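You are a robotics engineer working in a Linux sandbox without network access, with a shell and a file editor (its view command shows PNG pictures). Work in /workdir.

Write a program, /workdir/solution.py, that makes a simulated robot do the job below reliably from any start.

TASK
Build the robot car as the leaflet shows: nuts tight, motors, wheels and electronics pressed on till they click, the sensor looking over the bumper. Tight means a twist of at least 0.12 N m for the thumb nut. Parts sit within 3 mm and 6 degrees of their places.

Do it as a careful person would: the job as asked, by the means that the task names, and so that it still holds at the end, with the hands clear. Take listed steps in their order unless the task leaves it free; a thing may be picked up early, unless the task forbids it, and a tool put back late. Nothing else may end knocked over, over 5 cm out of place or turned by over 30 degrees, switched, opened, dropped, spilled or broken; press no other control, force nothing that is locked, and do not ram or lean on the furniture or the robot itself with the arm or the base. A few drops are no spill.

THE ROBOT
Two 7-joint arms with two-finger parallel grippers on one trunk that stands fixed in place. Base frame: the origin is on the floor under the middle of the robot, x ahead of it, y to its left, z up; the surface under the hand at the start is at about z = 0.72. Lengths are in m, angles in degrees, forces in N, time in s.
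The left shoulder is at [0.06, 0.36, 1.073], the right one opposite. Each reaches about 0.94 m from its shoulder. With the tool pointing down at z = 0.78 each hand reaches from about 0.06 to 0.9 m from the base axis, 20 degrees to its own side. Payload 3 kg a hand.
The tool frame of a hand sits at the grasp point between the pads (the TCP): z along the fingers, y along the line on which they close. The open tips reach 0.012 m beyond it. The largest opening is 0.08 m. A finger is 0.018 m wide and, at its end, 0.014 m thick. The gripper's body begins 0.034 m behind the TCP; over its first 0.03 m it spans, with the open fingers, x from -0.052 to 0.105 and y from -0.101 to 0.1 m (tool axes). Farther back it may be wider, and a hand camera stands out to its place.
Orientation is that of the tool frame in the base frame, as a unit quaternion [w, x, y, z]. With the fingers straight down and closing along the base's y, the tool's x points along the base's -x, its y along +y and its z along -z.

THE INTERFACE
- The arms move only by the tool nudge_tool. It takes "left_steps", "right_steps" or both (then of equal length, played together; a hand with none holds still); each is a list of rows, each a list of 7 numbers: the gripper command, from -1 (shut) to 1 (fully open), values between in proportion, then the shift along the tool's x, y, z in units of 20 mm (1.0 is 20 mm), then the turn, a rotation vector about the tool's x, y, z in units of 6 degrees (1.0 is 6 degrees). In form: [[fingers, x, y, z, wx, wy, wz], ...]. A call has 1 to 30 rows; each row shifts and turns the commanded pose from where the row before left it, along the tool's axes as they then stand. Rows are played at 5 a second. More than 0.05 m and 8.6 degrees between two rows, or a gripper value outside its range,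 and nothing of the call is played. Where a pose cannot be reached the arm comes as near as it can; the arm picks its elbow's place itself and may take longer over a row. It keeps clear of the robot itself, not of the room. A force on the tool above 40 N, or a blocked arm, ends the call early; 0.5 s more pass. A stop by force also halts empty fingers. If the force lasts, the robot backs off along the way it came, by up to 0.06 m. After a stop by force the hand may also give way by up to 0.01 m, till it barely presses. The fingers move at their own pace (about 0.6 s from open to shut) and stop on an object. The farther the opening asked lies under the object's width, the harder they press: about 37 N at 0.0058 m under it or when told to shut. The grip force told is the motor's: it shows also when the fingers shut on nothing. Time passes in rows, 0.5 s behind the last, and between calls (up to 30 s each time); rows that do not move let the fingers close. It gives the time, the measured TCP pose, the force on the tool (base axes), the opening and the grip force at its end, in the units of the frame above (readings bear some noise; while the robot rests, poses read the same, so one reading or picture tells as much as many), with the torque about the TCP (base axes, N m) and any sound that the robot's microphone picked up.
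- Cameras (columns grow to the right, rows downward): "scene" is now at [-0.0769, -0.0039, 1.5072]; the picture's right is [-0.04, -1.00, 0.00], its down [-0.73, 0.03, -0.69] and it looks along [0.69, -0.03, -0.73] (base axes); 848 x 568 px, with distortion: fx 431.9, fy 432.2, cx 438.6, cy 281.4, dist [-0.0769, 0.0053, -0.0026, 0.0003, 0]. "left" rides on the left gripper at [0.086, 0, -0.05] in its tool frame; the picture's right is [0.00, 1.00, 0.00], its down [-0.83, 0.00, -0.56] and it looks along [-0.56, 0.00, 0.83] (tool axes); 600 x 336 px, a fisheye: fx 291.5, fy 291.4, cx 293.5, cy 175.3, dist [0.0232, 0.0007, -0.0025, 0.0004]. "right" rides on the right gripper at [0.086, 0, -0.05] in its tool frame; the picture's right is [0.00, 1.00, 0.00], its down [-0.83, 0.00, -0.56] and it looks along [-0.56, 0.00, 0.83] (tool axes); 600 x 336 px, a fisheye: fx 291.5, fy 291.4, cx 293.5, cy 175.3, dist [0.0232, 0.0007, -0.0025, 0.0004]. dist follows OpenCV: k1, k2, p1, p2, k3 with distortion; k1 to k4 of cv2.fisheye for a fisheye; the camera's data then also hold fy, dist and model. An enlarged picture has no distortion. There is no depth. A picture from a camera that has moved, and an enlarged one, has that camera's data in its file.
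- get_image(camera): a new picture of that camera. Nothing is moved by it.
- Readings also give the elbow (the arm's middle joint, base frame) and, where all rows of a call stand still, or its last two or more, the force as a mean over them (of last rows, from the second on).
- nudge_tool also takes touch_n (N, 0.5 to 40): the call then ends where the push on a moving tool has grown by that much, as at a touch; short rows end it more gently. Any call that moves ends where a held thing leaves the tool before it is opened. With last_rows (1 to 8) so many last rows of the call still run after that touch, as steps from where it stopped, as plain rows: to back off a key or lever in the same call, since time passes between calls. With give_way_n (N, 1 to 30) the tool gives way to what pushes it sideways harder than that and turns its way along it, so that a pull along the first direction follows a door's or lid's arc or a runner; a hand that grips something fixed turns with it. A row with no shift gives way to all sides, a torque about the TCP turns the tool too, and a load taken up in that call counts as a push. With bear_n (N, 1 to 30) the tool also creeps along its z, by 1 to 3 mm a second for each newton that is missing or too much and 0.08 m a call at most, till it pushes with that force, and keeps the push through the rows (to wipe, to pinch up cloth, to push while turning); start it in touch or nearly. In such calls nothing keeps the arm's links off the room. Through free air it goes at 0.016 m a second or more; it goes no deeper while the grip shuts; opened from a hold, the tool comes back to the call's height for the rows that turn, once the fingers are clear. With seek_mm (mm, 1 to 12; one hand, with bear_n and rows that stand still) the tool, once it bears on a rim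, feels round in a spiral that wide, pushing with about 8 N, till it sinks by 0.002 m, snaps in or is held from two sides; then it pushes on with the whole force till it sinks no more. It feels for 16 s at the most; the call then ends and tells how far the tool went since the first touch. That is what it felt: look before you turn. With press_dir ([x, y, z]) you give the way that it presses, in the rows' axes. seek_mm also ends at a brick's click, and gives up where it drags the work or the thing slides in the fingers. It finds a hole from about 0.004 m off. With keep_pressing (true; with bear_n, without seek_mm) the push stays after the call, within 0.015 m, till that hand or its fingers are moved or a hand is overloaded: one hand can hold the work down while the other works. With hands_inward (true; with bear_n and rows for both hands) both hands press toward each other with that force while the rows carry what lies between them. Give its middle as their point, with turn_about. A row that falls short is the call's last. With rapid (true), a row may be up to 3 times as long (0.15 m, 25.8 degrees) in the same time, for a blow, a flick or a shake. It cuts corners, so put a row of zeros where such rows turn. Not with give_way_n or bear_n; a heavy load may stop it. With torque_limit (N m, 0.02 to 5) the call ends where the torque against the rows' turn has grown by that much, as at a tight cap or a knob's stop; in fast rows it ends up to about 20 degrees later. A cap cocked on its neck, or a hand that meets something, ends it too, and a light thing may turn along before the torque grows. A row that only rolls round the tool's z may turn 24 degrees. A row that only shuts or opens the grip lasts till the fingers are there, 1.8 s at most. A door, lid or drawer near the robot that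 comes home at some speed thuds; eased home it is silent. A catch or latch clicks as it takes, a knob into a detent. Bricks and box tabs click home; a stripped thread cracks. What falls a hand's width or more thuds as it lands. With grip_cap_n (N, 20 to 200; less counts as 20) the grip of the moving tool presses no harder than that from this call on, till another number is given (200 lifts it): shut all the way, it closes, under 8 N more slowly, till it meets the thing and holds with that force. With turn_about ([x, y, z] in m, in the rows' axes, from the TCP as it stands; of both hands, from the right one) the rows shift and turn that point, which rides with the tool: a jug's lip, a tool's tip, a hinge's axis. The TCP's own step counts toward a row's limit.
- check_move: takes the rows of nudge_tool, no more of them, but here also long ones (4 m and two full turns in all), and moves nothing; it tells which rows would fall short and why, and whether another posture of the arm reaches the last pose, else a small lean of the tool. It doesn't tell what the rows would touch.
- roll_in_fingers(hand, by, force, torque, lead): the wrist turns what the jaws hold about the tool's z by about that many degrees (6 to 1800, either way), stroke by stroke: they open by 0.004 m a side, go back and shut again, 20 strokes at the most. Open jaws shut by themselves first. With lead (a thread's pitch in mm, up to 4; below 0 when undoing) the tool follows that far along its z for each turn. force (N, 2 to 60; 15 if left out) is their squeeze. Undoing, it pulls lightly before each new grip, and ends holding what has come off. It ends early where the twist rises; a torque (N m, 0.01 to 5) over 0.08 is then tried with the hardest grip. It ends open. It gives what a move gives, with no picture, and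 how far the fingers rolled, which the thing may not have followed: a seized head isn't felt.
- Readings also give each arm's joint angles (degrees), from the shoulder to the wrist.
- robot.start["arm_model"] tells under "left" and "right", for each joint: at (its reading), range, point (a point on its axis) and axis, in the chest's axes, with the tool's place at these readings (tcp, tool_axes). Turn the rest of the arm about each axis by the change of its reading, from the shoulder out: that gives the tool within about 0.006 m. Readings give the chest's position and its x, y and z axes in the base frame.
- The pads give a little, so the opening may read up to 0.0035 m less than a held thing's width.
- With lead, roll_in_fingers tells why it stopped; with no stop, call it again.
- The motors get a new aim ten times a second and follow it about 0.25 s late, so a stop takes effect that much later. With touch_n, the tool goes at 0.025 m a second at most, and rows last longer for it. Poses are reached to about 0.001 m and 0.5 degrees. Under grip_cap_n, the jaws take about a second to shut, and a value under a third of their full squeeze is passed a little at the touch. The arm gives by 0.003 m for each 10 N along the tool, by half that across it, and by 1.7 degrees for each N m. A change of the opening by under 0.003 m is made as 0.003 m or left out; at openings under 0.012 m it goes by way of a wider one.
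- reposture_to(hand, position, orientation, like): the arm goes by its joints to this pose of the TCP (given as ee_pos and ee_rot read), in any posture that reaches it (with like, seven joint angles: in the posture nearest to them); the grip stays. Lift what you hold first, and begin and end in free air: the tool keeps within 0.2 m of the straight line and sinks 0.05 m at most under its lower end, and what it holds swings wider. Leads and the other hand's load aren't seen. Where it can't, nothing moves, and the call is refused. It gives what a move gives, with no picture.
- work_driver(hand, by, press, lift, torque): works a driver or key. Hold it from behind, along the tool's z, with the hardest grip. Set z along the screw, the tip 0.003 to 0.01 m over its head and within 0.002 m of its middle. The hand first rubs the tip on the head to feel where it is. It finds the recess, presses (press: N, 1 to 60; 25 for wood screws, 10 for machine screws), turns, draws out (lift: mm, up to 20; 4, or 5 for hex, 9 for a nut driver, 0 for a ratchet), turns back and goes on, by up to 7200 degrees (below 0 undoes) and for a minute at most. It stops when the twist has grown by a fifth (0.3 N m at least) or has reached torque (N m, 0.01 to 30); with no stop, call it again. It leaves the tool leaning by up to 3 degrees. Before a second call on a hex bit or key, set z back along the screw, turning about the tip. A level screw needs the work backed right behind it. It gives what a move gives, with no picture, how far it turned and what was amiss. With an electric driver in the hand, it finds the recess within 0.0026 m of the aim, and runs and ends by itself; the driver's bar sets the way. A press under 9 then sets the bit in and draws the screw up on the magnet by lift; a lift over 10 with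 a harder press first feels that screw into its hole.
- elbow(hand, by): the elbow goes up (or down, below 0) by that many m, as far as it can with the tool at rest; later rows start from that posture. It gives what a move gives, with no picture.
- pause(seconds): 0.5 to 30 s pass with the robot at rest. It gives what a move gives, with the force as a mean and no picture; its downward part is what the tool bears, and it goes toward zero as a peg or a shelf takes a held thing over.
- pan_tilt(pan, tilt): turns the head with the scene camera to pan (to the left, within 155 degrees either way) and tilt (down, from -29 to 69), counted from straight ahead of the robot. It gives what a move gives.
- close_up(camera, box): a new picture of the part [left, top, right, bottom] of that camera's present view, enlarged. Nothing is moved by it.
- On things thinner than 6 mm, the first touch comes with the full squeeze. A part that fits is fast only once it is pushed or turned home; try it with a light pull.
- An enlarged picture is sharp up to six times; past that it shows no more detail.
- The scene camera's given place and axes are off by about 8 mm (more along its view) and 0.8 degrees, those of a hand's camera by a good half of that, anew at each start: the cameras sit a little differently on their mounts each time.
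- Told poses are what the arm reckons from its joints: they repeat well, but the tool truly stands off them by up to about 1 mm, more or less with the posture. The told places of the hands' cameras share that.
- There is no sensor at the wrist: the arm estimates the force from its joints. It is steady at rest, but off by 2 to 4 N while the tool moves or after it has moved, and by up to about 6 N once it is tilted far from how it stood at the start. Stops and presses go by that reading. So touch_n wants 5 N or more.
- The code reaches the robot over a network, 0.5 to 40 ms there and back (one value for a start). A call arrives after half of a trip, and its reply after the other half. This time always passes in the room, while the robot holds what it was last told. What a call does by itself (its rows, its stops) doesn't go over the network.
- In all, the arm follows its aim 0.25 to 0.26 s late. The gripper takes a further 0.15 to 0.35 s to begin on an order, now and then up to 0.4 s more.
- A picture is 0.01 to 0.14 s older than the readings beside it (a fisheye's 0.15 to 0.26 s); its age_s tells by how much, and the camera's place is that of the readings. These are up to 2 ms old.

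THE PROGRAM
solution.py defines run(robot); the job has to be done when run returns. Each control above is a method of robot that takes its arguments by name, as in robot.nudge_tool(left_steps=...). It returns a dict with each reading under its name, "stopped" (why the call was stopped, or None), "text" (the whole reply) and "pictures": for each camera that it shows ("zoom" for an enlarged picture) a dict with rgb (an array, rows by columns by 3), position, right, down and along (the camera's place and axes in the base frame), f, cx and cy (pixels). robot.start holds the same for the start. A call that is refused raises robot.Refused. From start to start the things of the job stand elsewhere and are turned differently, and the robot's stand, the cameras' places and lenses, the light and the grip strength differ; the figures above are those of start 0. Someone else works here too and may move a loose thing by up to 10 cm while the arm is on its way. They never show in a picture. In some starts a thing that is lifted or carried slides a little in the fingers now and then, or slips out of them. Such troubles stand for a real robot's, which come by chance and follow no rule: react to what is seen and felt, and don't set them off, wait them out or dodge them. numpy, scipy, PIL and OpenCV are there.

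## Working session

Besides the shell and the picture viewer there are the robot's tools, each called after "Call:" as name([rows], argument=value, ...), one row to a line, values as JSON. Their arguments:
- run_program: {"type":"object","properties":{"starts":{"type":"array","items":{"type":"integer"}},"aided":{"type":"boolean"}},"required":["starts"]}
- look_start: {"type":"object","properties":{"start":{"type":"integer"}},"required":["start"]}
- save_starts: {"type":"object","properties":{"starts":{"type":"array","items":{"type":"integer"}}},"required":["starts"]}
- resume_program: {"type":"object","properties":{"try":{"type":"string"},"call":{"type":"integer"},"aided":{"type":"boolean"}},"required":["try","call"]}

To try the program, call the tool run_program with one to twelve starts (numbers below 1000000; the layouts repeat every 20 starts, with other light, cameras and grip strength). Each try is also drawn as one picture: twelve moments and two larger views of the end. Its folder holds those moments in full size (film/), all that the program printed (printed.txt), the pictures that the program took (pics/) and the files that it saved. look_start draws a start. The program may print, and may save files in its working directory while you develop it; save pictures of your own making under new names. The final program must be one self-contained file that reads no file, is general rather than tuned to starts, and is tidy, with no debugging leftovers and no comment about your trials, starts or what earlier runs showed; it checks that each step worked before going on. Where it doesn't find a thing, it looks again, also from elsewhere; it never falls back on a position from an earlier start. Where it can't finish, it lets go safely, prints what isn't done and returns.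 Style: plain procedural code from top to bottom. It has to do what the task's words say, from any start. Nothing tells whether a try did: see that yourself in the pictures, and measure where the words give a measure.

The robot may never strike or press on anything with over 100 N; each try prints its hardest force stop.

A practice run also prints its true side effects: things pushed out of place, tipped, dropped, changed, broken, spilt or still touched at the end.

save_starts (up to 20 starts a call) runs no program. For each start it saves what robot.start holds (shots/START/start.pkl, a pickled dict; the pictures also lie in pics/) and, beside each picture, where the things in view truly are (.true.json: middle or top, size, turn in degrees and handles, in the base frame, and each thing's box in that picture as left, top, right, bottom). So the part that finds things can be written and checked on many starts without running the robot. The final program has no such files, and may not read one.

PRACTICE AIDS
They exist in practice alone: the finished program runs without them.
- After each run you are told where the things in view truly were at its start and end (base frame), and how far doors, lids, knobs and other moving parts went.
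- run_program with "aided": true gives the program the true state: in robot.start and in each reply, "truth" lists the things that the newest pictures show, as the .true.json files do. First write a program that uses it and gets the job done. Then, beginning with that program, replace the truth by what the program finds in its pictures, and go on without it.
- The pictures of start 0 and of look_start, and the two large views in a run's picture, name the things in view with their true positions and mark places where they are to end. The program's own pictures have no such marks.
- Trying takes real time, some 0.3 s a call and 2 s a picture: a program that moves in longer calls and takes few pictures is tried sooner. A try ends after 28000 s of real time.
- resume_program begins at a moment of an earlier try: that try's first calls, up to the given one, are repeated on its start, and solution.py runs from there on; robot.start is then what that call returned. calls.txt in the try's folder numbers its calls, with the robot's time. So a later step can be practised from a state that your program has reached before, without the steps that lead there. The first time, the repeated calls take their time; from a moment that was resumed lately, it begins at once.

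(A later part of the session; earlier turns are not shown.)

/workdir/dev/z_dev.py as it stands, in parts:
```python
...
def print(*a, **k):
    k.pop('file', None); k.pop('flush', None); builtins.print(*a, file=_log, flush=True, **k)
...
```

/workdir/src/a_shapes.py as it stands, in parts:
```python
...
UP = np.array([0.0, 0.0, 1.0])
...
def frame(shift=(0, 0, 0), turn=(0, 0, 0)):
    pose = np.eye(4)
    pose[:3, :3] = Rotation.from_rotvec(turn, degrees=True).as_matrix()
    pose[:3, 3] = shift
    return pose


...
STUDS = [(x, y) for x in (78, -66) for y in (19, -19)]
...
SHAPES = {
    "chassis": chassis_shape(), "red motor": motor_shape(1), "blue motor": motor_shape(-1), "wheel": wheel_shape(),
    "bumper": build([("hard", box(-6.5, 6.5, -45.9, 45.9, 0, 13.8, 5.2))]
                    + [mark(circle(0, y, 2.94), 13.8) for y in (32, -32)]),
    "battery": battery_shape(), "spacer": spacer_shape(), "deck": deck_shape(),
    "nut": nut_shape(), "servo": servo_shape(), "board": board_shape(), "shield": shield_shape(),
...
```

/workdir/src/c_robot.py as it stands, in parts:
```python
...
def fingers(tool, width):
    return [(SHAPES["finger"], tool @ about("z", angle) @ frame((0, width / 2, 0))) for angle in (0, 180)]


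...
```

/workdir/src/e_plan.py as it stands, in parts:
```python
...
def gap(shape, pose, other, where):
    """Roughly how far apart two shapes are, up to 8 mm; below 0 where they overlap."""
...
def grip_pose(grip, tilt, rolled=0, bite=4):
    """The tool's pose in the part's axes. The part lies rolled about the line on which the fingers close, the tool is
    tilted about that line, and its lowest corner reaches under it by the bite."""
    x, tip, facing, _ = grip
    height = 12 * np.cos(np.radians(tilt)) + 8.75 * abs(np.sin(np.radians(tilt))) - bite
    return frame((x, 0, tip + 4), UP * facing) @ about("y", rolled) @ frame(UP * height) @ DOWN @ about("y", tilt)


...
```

View /tmp/s.png

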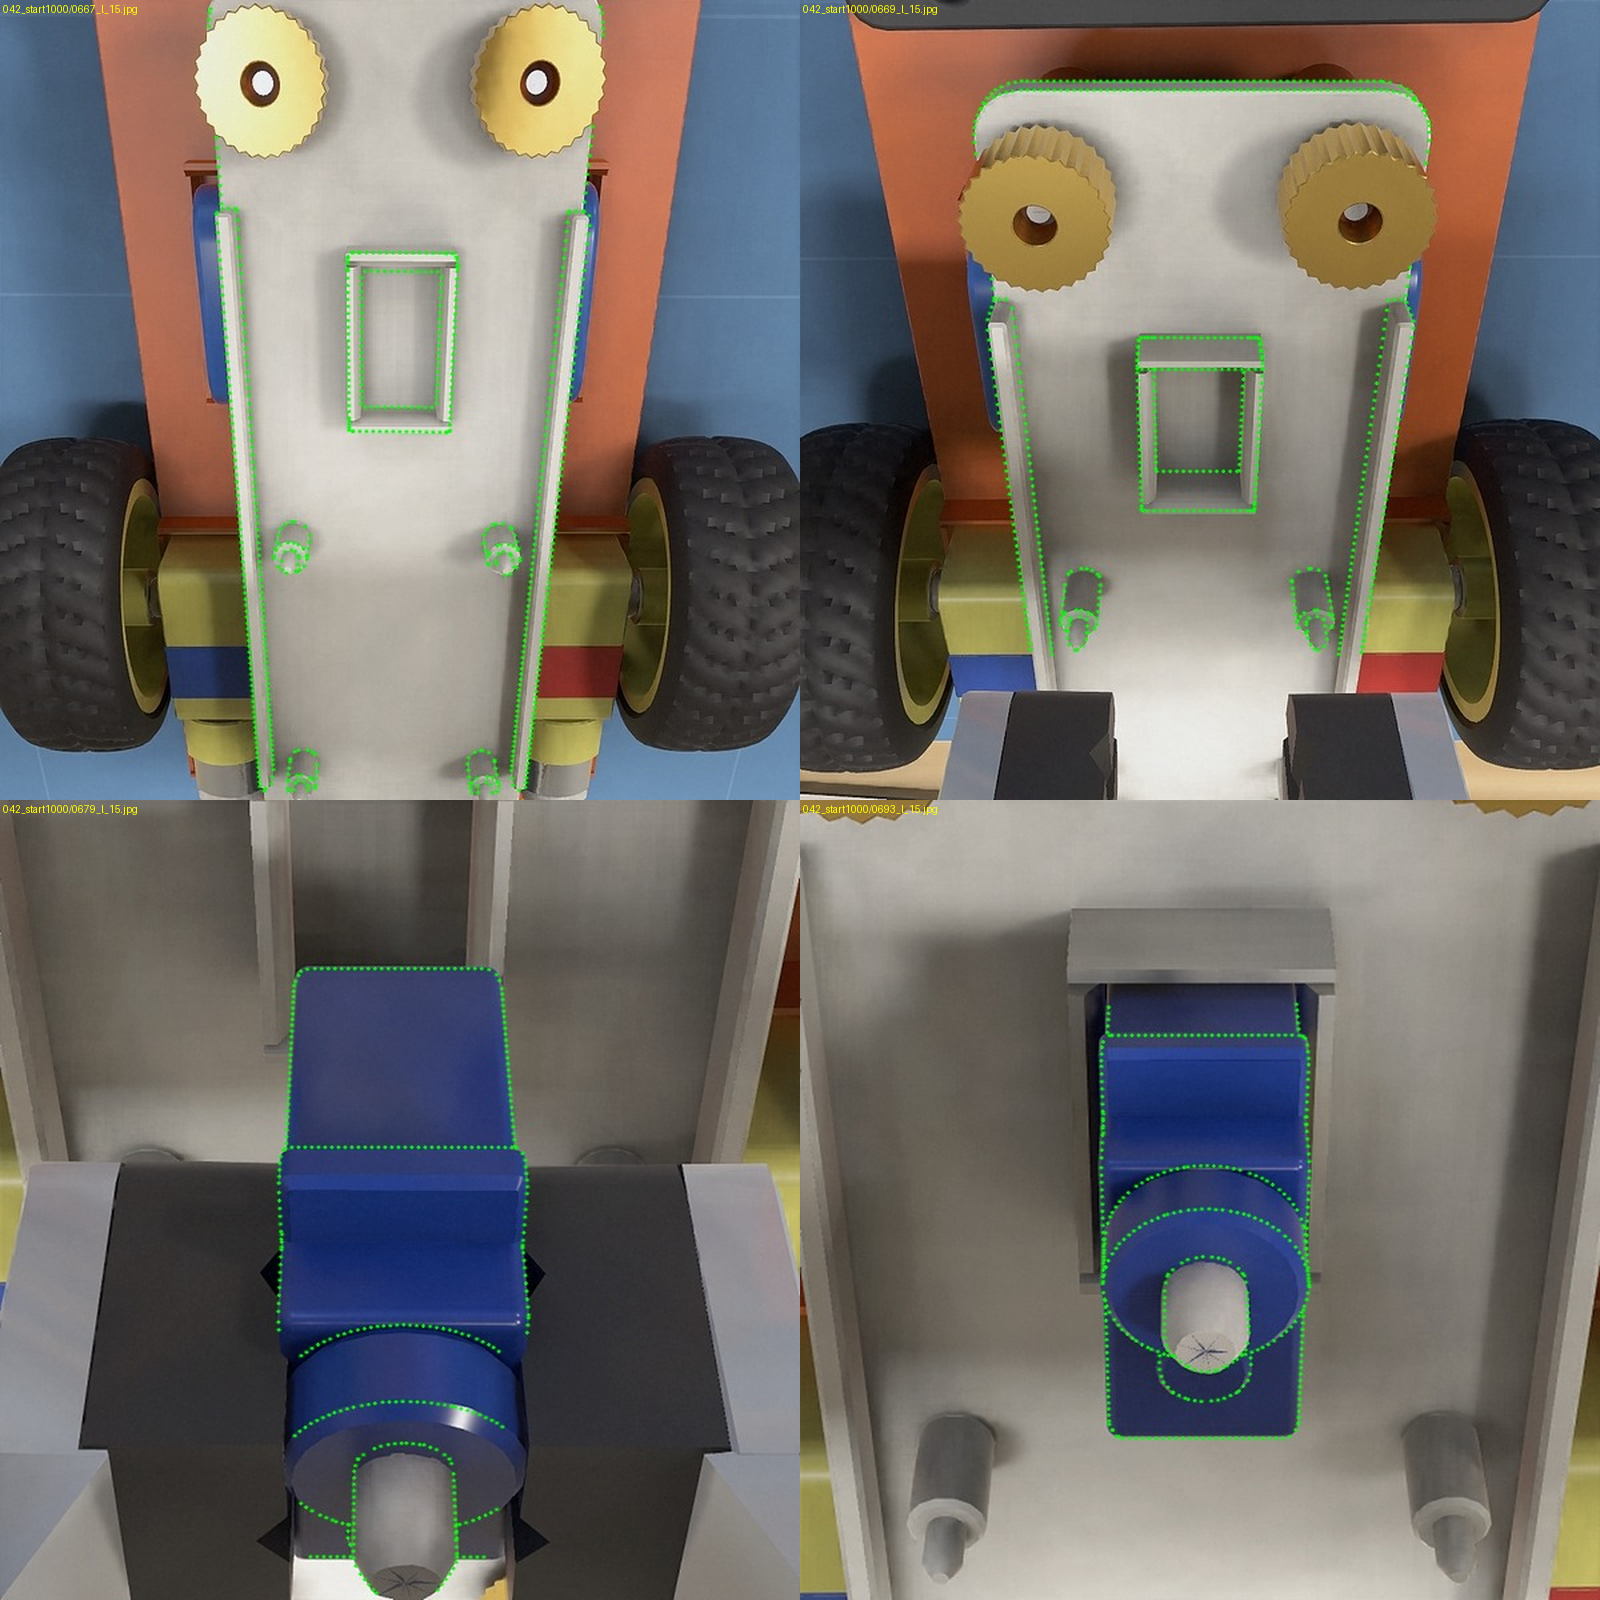

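```bash
cd /workdir; cat src/[a-y]_*.py > /tmp/m.py; cat > /tmp/t1.py <<'E'
exec(open('/tmp/m.py').read())
deck=frame((6,0,26))
def dist(tool,w,others):
    # true distance via dense points
    least=99
    for sh,p in fingers(tool,w):
        for o,q in others:
            least=min(least,gap(sh,p,o,q))
    return least
for x,y in STUDS:
    print('stud',x,y)
    others=[(SHAPES['deck'],deck)]
    nb=[(SHAPES['nut'],frame((x,-y,29.4)))]
    dk=dict(SHAPES['deck']); dk['solids']=dk['solids'][1:]; dk['corners']=dk['corners'][1:]; dk['points']=dk['points'][dk['points'][:,2]>3.5]
    for w in (23,21,17):
        print(' w',w,[ (a,round(dist(frame((x,y,29.4),UP*a)@grip_pose((0,3,0,17.7),0),w,[(dk,deck)]),1)) for a in range(-50,51,5)])
    print(' nb',[ (a,round(dist(frame((x,y,29.4),UP*a)@grip_pose((0,3,0,17.7),0),23,nb),1)) for a in range(-50,51,10)])
E
python /tmp/t1.py | sed 's/np.float64//g; s/[()]//g'
```

```text
stud 78 19
 w 23 [-50, 0.9, -45, 2.2, -40, 3.4, -35, 4.5, -30, 5.4, -25, 6.2, -20, 6.8, -15, 7.4, -10, 7.8, -5, 8.0, 0, 8.0, 5, 6.7, 10, 5.5, 15, 4.4, 20, 3.4, 25, 2.5, 30, 1.2, 35, -0.2, 40, -1.8, 45, -3.0, 50, -3.0]
 w 21 [-50, 0.9, -45, 2.2, -40, 3.4, -35, 4.5, -30, 5.4, -25, 6.2, -20, 6.8, -15, 7.4, -10, 7.8, -5, 8.0, 0, 8.0, 5, 6.8, 10, 5.7, 15, 4.7, 20, 3.7, 25, 2.6, 30, 1.2, 35, -0.2, 40, -1.8, 45, -3.0, 50, -3.0]
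 w 17 [-50, 0.9, -45, 2.2, -40, 3.4, -35, 4.5, -30, 5.4, -25, 6.1, -20, 6.8, -15, 7.4, -10, 7.8, -5, 8.0, 0, 8.0, 5, 6.7, 10, 5.4, 15, 4.3, 20, 3.2, 25, 2.3, 30, 1.2, 35, -0.2, 40, -1.8, 45, -3.0, 50, -3.0]
 nb [-50, 8.0, -40, 6.7, -30, 3.1, -20, 1.8, -10, 3.0, 0, 3.6, 10, 3.0, 20, 1.8, 30, 3.1, 40, 6.7, 50, 8.0]
stud 78 -19
 w 23 [-50, -3.0, -45, -3.0, -40, -1.8, -35, -0.2, -30, 1.2, -25, 2.5, -20, 3.4, -15, 4.4, -10, 5.5, -5, 6.7, 0, 8.0, 5, 8.0, 10, 7.8, 15, 7.4, 20, 6.8, 25, 6.2, 30, 5.4, 35, 4.5, 40, 3.4, 45, 2.2, 50, 0.9]
 w 21 [-50, -3.0, -45, -3.0, -40, -1.8, -35, -0.2, -30, 1.2, -25, 2.6, -20, 3.7, -15, 4.7, -10, 5.7, -5, 6.8, 0, 8.0, 5, 8.0, 10, 7.8, 15, 7.4, 20, 6.8, 25, 6.2, 30, 5.4, 35, 4.5, 40, 3.4, 45, 2.2, 50, 0.9]
 w 17 [-50, -3.0, -45, -3.0, -40, -1.8, -35, -0.2, -30, 1.2, -25, 2.3, -20, 3.2, -15, 4.3, -10, 5.4, -5, 6.7, 0, 8.0, 5, 8.0, 10, 7.8, 15, 7.4, 20, 6.8, 25, 6.1, 30, 5.4, 35, 4.5, 40, 3.4, 45, 2.2, 50, 0.9]
 nb [-50, 8.0, -40, 6.7, -30, 3.1, -20, 1.8, -10, 3.0, 0, 3.6, 10, 3.0, 20, 1.8, 30, 3.1, 40, 6.7, 50, 8.0]
stud -66 19
 w 23 [-50, -3.0, -45, -3.0, -40, -1.8, -35, -0.2, -30, 1.2, -25, 2.5, -20, 3.4, -15, 4.4, -10, 5.5, -5, 6.7, 0, 8.0, 5, 8.0, 10, 8.0, 15, 6.5, 20, 4.8, 25, 3.3, 30, 2.4, 35, 1.1, 40, -0.2, 45, -0.8, 50, -1.1]
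 w 21 [-50, -3.0, -45, -3.0, -40, -1.8, -35, -0.2, -30, 1.2, -25, 2.6, -20, 3.7, -15, 4.7, -10, 5.7, -5, 6.8, 0, 8.0, 5, 8.0, 10, 8.0, 15, 6.8, 20, 5.7, 25, 3.8, 30, 2.4, 35, 1.7, 40, 0.4, 45, -0.5, 50, -0.1]
 w 17 [-50, -3.0, -45, -3.0, -40, -1.8, -35, -0.2, -30, 1.2, -25, 2.3, -20, 3.2, -15, 4.3, -10, 5.4, -5, 6.7, 0, 8.0, 5, 8.0, 10, 8.0, 15, 7.2, 20, 5.7, 25, 4.7, 30, 3.9, 35, 2.0, 40, 1.5, 45, 0.9, 50, 1.9]
 nb [-50, 8.0, -40, 6.7, -30, 3.1, -20, 1.8, -10, 3.0, 0, 3.6, 10, 3.0, 20, 1.8, 30, 3.1, 40, 6.7, 50, 8.0]
stud -66 -19
 w 23 [-50, -1.1, -45, -0.8, -40, -0.2, -35, 1.1, -30, 2.4, -25, 3.3, -20, 4.8, -15, 6.5, -10, 8.0, -5, 8.0, 0, 8.0, 5, 6.7, 10, 5.5, 15, 4.4, 20, 3.4, 25, 2.5, 30, 1.2, 35, -0.2, 40, -1.8, 45, -3.0, 50, -3.0]
 w 21 [-50, -0.1, -45, -0.5, -40, 0.4, -35, 1.7, -30, 2.4, -25, 3.8, -20, 5.7, -15, 6.8, -10, 8.0, -5, 8.0, 0, 8.0, 5, 6.8, 10, 5.7, 15, 4.7, 20, 3.7, 25, 2.6, 30, 1.2, 35, -0.2, 40, -1.8, 45, -3.0, 50, -3.0]
 w 17 [-50, 1.9, -45, 0.9, -40, 1.5, -35, 2.0, -30, 3.9, -25, 4.7, -20, 5.7, -15, 7.2, -10, 8.0, -5, 8.0, 0, 8.0, 5, 6.7, 10, 5.4, 15, 4.3, 20, 3.2, 25, 2.3, 30, 1.2, 35, -0.2, 40, -1.8, 45, -3.0, 50, -3.0]
 nb [-50, 8.0, -40, 6.7, -30, 3.1, -20, 1.8, -10, 3.0, 0, 3.6, 10, 3.0, 20, 1.8, 30, 3.1, 40, 6.7, 50, 8.0]
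```

```bash
cd /workdir; for r in 1005 1006 1016; do echo == $r; python - <<E
import re
import numpy as np
cur=[];step=None
for l in open('runs/043_start$r/log.txt'):
    m=re.match(r'== state (\d+)',l)
    if m:
        if cur:
            a=np.array(cur); print('step',step,'n',len(a),'max open force',np.abs(a[:,:3]).max(0),'n>6N',(np.linalg.norm(a[:,:3],axis=1)>6).sum(),'offs after stroke max',np.abs(a[a[:,6]==24][:,3:5]).max(0))
        cur=[];step=m.group(1)
    m=re.match(r'\s+s#\d+ n(\d+) \[(.*?)\] J.* F\[(.*?)\] w(.*)',l)
    if m and float(m.group(4))>21: cur.append([*map(float,m.group(3).split()),*list(map(float,m.group(2).split()))[:3],int(m.group(1))])
E
done
```

```text
== 1005
step 11 n 42 max open force [3. 4. 3.] n>6N 0 offs after stroke max [0.8 1.2]
step 12 n 53 max open force [1. 2. 2.] n>6N 0 offs after stroke max [0.7 1.1]
step 13 n 67 max open force [11.  8. 11.] n>6N 23 offs after stroke max [1.7 2.3]
step 14 n 55 max open force [2. 1. 2.] n>6N 0 offs after stroke max [0.7 1.1]
== 1006
step 11 n 46 max open force [3. 3. 2.] n>6N 0 offs after stroke max [0.7 0.7]
step 12 n 58 max open force [3. 2. 1.] n>6N 0 offs after stroke max [1.  1.1]
step 13 n 50 max open force [7. 5. 5.] n>6N 12 offs after stroke max [0.9 1.7]
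step 14 n 39 max open force [2. 2. 3.] n>6N 0 offs after stroke max [0.6 1.2]
== 1016
step 11 n 44 max open force [2. 3. 1.] n>6N 0 offs after stroke max [0.7 1. ]
step 12 n 44 max open force [3. 3. 2.] n>6N 0 offs after stroke max [0.7 1. ]
step 13 n 59 max open force [16. 14. 19.] n>6N 28 offs after stroke max [4.9 5. ]
step 14 n 61 max open force [3. 3. 4.] n>6N 0 offs after stroke max [0.6 0.9]
```

```bash
cd /workdir; awk '/== state 11/,/== state 12/' runs/043_start1016/log.txt | cut -c1-140 | tail -42;  awk '/== state 13/,/== state 14/' runs/043_start1006/log.txt | cut -c1-140 | tail -42
```

```text
      s#197 n24 [-0.6  0.3  6.1  0.1  0.1 36.4] J[ 10.9  51.3   8.8  78.8  -8.8  50.7 -20.6] F[ 0. -1. -0.] w23.0
      s#198 n3 [ 0.3 -0.4  5.  -0.   0.1 35.7] J[ 10.9  51.5   8.6  78.4  -8.6  50.8 -19.9] F[ 0. -1. -0.] w23.0
      s#199 n24 [ 0.6  0.8  5.2 -0.5 -0.2 36.1] J[ 11.2  51.4   8.5  78.6  -9.1  50.5 -19.8] F[-2. -2. -0.] w23.0
      s#200 n3 [-0.1 -0.9  3.9  0.3 -0.  35.2] J[ 10.8  51.5   8.7  78.7  -8.4  50.5 -19.6] F[ 0. -1.  0.] w23.0
      s#201 n3 [ 0.   0.2  5.   0.3 -0.  36.1] J[ 10.7  51.5   8.9  78.6  -8.6  50.7 -20.3] F[-1. -1. -0.] w23.0
      s#202 n24 [-0.7  0.6  4.8 -0.   0.3 36.9] J[ 10.8  51.5   8.9  78.5  -9.   51.  -20.8] F[ 0. -2. -0.] w23.0
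      s#203 n3 [ 0.3 -0.5  4.4 -0.1 -0.2 35.5] J[ 11.   51.3   8.5  79.   -8.9  50.1 -19.3] F[-2. -3.  0.] w23.0
      s#204 n3 [ 0.3 -0.5  4.3  0.1  0.1 35.9] J[ 10.8  51.6   8.7  78.4  -8.7  50.9 -20.1] F[-1. -2. -0.] w23.0
      s#205 n24 [ 0.4 -0.2  4.3  0.2  0.1 36.5] J[ 10.7  51.6   8.9  78.4  -8.8  50.7 -20.6] F[ 0. -2.  1.] w22.7
      s#206 n3 [-0.7  0.3  3.1  0.1  0.1 35.3] J[ 10.9  51.6   8.7  78.7  -8.6  50.5 -19.5] F[0. 0. 0.] w22.7
      s#207 n3 [ 0.3  0.1  4.  -0.1 -0.3 35.8] J[ 10.9  51.4   8.6  79.   -8.9  50.  -19.8] F[-0. -0. -1.] w22.7
      s#208 n24 [ 0.1  0.3  4.1 -0.1 -0.1 36.3] J[ 10.9  51.6   8.7  78.6  -9.   50.6 -20.3] F[-0. -2.  0.] w22.7
      s#209 n3 [ 0.2 -0.2  3.3 -0.  -0.  35.8] J[ 11.   51.6   8.6  78.6  -8.8  50.5 -19.8] F[ 0. -1. -0.] w22.7
      s#210 n24 [ 0.4 -0.2  3.2  0.2 -0.4 35.9] J[ 10.7  51.5   8.9  78.9  -8.7  50.  -20.2] F[ 0. -1. -0.] w23.0
      s#211 n24 [ 0.2  0.5  3.4 -0.1 -0.2 36.1] J[ 10.9  51.6   8.7  78.7  -9.   50.3 -20. ] F[-0. -2. -0.] w23.0
      s#212 n3 [ 0.2 -1.1  2.8  0.3  0.2 35.6] J[ 10.7  51.8   8.8  78.3  -8.6  50.8 -19.9] F[ 0. -2.  1.] w23.0
      s#213 n3 [ 0.3  0.2  2.8  0.  -0.2 36.1] J[ 10.8  51.7   8.8  78.6  -8.9  50.3 -20.1] F[ 1. -2.  0.] w23.0
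      s#214 n3 [ 0.1  0.4  2.7  0.  -0.3 36.1] J[ 10.8  51.6   8.8  78.8  -8.9  50.1 -20.1] F[ 2. -3.  1.] w23.0
      s#215 n24 [-0.3  1.   0.5 -0.  -0.  36.4] J[ 10.8  51.9   8.9  78.6  -9.1  50.2 -20.2] F[ 0. -1.  1.] w22.3
      s#216 n3 [-0.6 -0.4  1.1  0.1 -0.  35.7] J[ 10.8  51.7   8.8  78.9  -8.8  50.1 -19.8] F[0. 1. 0.] w22.3
      s#217 n3 [ 0.5 -0.7  2.   0.1 -0.  35.8] J[ 10.8  51.8   8.8  78.5  -8.8  50.4 -19.9] F[-1. -0.  0.] w22.3
      s#218 n3 [-0.3  0.8  2.   0.1 -0.  35.8] J[ 10.9  51.7   8.8  78.7  -8.8  50.3 -19.7] F[-2. -1.  1.] w22.3
      s#219 n3 [ 0.2 -0.2  1.9 -0.2  0.1 36.1] J[ 11.   51.9   8.7  78.3  -9.1  50.7 -20. ] F[-0. -2.  1.] w22.3
      s#220 n24 [ 0.   0.3  1.9 -0.5  0.  36.4] J[ 11.1  51.8   8.6  78.5  -9.4  50.5 -20. ] F[ 2. -2.  1.] w22.3
      s#221 n3 [ 0.  -0.5  1.8  0.4 -0.3 35.6] J[ 10.6  51.7   9.   78.8  -8.6  50.  -19.9] F[-0.  1. -1.] w22.3
      s#222 n3 [ 0.1 -0.1  0.5 -0.   0.1 36.1] J[ 10.8  52.    8.8  78.4  -9.   50.4 -20.1] F[-1.  0. -0.] w22.7
      s#223 n3 [ 0.1 -0.1  1.1 -0.   0.1 36.1] J[ 10.8  51.9   8.8  78.4  -9.   50.5 -20. ] F[-0. -0. -1.] w22.3
      s#224 n24 [ 0.   0.4  0.9  0.1  0.3 36.3] J[ 10.8  52.1   8.9  78.   -8.9  51.  -20.3] F[0. 1. 0.] w22.3
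      s#225 n24 [ 0.1  0.7  1.8 -0.2  0.2 36.8] J[ 10.9  51.9   8.8  78.2  -9.3  50.8 -20.5] F[-0. -0.  0.] w23.4
      s#226 n3 [ 0.  -0.5  0.3  0.2 -0.  35.3] J[ 10.7  51.9   8.8  78.6  -8.7  50.1 -19.6] F[ 1. -1.  0.] w23.4
      s#227 n3 [ 0.1 -0.4  0.3  0.2 -0.  35.9] J[ 10.7  51.9   8.9  78.6  -8.8  50.1 -20. ] F[ 0. -1. -1.] w23.4
      s#228 n3 [ 0.2 -0.3  0.3 -0.   0.2 25.8] J[ 12.2  51.9   7.   78.3  -7.   50.4 -10.7] F[-1. -2. -1.] w16.9
   #229 nudge {'torque_limit': 0.22} [78.31 19.5  45.2 ] F[-0.9 -1.9 -0.5] M[0.14, -0.13, 0.04] w16.9 g35.3 stopped in row 7: the torque gre
      s#229 n10 [-0.1 -0.   0.3 -0.   0.1  3.6] J[15.2 51.6  2.9 78.6 -3.  50.   9.4] F[-1. -2. -0.] w16.9
      s#230 n3 [-0.1 -0.   0.3 -0.   0.1  3.6] J[15.2 51.6  2.9 78.6 -3.  50.   9.4] F[-1. -2. -0.] w23.0
      s#231 n7 [ 0.1 -0.3  0.2  0.  -0.2 36.1] J[ 10.8  51.9   8.8  78.7  -9.   50.  -20.1] F[-1. -2.  0.] w23.0
      s#232 n3 [ 0.2 -0.6  0.2 -0.  -0.2 26. ] J[ 12.2  51.7   6.9  78.8  -7.1  49.8 -10.9] F[-0. -0. -0.] w16.9
   #233 nudge {'torque_limit': 0.22} [78.51 19.   45.1 ] F[-1.6 -0.1  0.1] M[0.19, -0.22, -0.24] w16.6 g35.2 stopped in row 3: the torque gr
      s#233 n10 [ 0.1 -0.5  0.2 -0.  -0.2 18.8] J[13.1 51.6  5.7 78.8 -5.8 49.8 -4.5] F[-2. -0.  0.] w16.6
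      s#234 n3 [ 0.2 -0.8  0.2 -0.  -0.2 18.8] J[13.1 51.6  5.7 78.8 -5.8 49.8 -4.6] F[-2. -1.  0.] w22.7
  measure nut [-0.08 -1.14  1.55  0.09  0.12 -0.  ] [0.42, 0.46]
== state 12 at call 239 t=535.5
      s#395 n3 [-0.4  0.5  4.6 -0.1 -0.3 35.6] J[ 47.3  20.1  -9.7 136.4   8.1  23.7  72.2] F[-1.  0.  0.] w22.5
      s#396 n3 [-0.5  0.3  4.2  0.1  0.3 36.1] J[ 47.1  20.2  -9.5 136.1   8.6  24.3  72.3] F[-1.  1.  0.] w22.5
      s#397 n24 [ 0.   0.3  4.3  0.2  0.3 36.6] J[ 48.1  20.3 -10.4 135.8   9.3  24.7  72.3] F[-0.  1.  1.] w23.0
      s#398 n3 [-0.2  0.2  3.9  0.  -0.2 35.2] J[ 48.1  20.3 -10.4 136.2   8.7  23.8  71.5] F[1. 2. 3.] w23.0
      s#399 n3 [-0.5 -0.4  4.  -0.   0.  36.2] J[ 48.   20.3 -10.3 136.    9.2  24.2  72.1] F[-0.  2.  3.] w23.0
      s#400 n24 [-0.8 -1.4  3.2 -0.   0.4 36.5] J[ 47.1  20.5  -9.4 135.8   9.1  24.4  72.4] F[-2.  0.  1.] w23.1
      s#401 n3 [-0.7 -0.2  3.3  0.2 -0.1 36. ] J[ 47.6  20.4  -9.9 136.    8.1  24.2  72.7] F[-1. -0.  0.] w23.1
      s#402 n3 [-0.4 -0.2  3.3  0.3 -0.1 35.9] J[ 47.6  20.4  -9.9 135.9   8.1  24.3  72.6] F[-3. -0.  1.] w23.0
      s#403 n24 [-0.1 -1.3  3.2  0.1  0.2 35.9] J[ 48.7  20.6 -10.8 135.7   9.7  24.4  71.4] F[-4. -4.  1.] w23.0
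      s#404 n3 [-0.3 -0.3  2.9 -0.4  0.  35.7] J[ 48.3  20.5 -10.6 136.1  10.   23.8  70.9] F[-4. -5.  2.] w23.0
      s#405 n3 [-0.3  0.1  2.8  0.2 -0.2 36. ] J[ 48.9  20.6 -11.1 135.9   9.3  24.2  71.9] F[-5. -5.  2.] w23.0
      s#406 n24 [-0.2  0.1  1.7  0.4  0.3 36.6] J[ 48.1  20.8 -10.4 135.7   9.3  24.6  72.3] F[-6. -4.  1.] w23.1
      s#407 n3 [-0.2  1.4  2.   0.2  0.  35.6] J[ 47.9  20.6 -10.3 136.    9.   24.2  71.5] F[-4. -3. -1.] w23.1
      s#408 n3 [ 0.   1.   1.9 -0.2 -0.1 36. ] J[ 47.8  20.6 -10.2 136.2   9.4  23.5  71.6] F[-6.  1.  1.] w22.5
      s#409 n3 [ 0.2  0.   2.1  0.5 -0.1 36.3] J[ 48.4  20.7 -10.7 135.8   8.7  24.4  72.6] F[-6.  2.  0.] w22.5
      s#410 n3 [ 0.3  0.1  2.   0.1  0.3 36.1] J[ 47.8  20.7 -10.1 135.8   9.4  24.3  71.6] F[-7.  2.  1.] w22.5
      s#411 n24 [-0.5 -1.7  2.9 -0.2  0.  35.9] J[ 47.2  20.5  -9.4 136.    8.7  23.7  72.2] F[-4. -2. -2.] w22.7
      s#412 n3 [ 0.1 -0.5  2.6  0.1  0.  35.6] J[ 47.1  20.6  -9.5 135.9   8.4  24.   72. ] F[-5. -3.  0.] w22.5
      s#413 n3 [ 0.2 -0.1  2.2 -0.1  0.  36.1] J[ 47.   20.6  -9.4 136.    8.8  23.7  72.1] F[-6. -4.  3.] w22.5
      s#414 n24 [ 0.1  0.2  0.7 -0.   0.1 36.6] J[ 48.1  20.9 -10.4 135.9   9.9  23.9  71.7] F[-5. -5. -1.] w22.5
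      s#415 n3 [ 0.3  0.5  0.9  0.5  0.2 35.7] J[ 48.2  20.9 -10.5 135.7   9.3  24.4  71.4] F[-4. -3. -0.] w22.5
      s#416 n24 [-0.1 -0.5  1.5  0.2  0.  36.1] J[ 47.3  20.7  -9.6 135.8   8.7  24.1  72.3] F[-4. -3. -0.] w23.0
      s#417 n3 [-0.1  0.3  1.3 -0.   0.1 35.6] J[ 47.1  20.7  -9.4 135.9   8.7  23.9  71.7] F[-4. -3.  2.] w22.8
      s#418 n3 [ 0.   0.2  1.1 -0.   0.  35.6] J[ 47.1  20.8  -9.4 136.    8.7  23.7  71.8] F[-5. -2.  4.] w22.5
      s#419 n3 [ 0.  -0.2  1.   0.  -0.2 36.4] J[ 47.5  20.8  -9.8 135.9   8.5  23.7  72.9] F[-6. -2.  5.] w22.5
      s#420 n3 [ 0.1  0.3  0.9  0.1  0.3 35.9] J[ 46.8  20.8  -9.3 135.8   9.   24.   71.6] F[-5. -3.  4.] w22.5
      s#421 n24 [-0.5  0.7 -1.4  0.3  0.2 36.1] J[ 48.6  21.2 -10.8 135.8   9.7  24.   71.6] F[-4. -3.  1.] w22.8
      s#422 n3 [ 0.7  0.9 -0.6  0.4  0.4 36.1] J[ 48.3  21.2 -10.7 135.5   9.9  24.5  71.3] F[-6. -2. -1.] w22.5
      s#423 n3 [ 1.   1.2  1.3 -0.2 -0.2 35.7] J[ 48.3  20.8 -10.6 136.2   9.7  23.2  71. ] F[-3.  1. -0.] w22.5
      s#424 n3 [ 0.4 -0.4  1.1 -0.1 -0.1 36.1] J[ 48.4  20.9 -10.6 135.9   9.7  23.7  71.5] F[-2.  3. -0.] w22.5
      s#425 n3 [ 0.   0.2  0.7 -0.1 -0.1 36. ] J[ 48.3  20.9 -10.5 136.    9.8  23.5  71.3] F[-2.  0. -1.] w22.7
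      s#426 n3 [ 0.8 -0.3  0.7 -0.1 -0.1 25.9] J[ 46.2  20.8  -8.7 135.9   8.   23.6  62.6] F[ 0. -1.  0.] w16.7
   #427 nudge {'torque_limit': 0.22} [-66.8   18.38  45.7 ] F[ 1.5  0.1 -0.5] M[-0.25, 0.12, 0.01] w16.9 g36.8 stopped in row 5: the torque 
      s#427 n10 [-0.2 -0.4  0.8 -0.  -0.1 12.4] J[ 43.5  20.6  -6.1 136.    5.6  23.5  50.9] F[ 2.  0. -0.] w16.9
      s#428 n3 [-0.2 -0.3  0.8 -0.  -0.1 12.4] J[ 43.5  20.6  -6.1 136.    5.6  23.5  50.9] F[ 2.  2. -0.] w23.0
      s#429 n5 [-0.5  0.1  0.9 -0.1  0.  36.1] J[ 48.   20.8 -10.2 136.    9.6  23.6  71.6] F[-2.  0. -0.] w22.8
      s#430 n3 [-0.1  0.   0.1 -0.   0.  25.9] J[ 45.8  20.8  -8.3 135.9   7.9  23.6  62.7] F[-1.  1.  0.] w16.7
   #431 nudge {'torque_limit': 0.22} [-66.7   18.58  44.9 ] F[-1.1 -1.3  0.1] M[-0.35, -0.17, 0.02] w16.7 g37.2 stopped in row 3: the torque
      s#431 n10 [-0.1 -0.2  0.  -0.   0.1 18.5] J[ 44.2  20.8  -6.9 135.9   6.5  23.6  56.2] F[-1. -1.  0.] w16.7
      s#432 n3 [-0.1  0.   0.  -0.   0.1 18.7] J[ 44.3  20.8  -6.9 136.    6.6  23.5  56.4] F[-1.  1. -0.] w22.5
  measure nut [ 1.08  0.75  1.38 -0.16  0.29  0.  ] [0.51, 0.33]
== state 14 at call 437 t=1020.9
```

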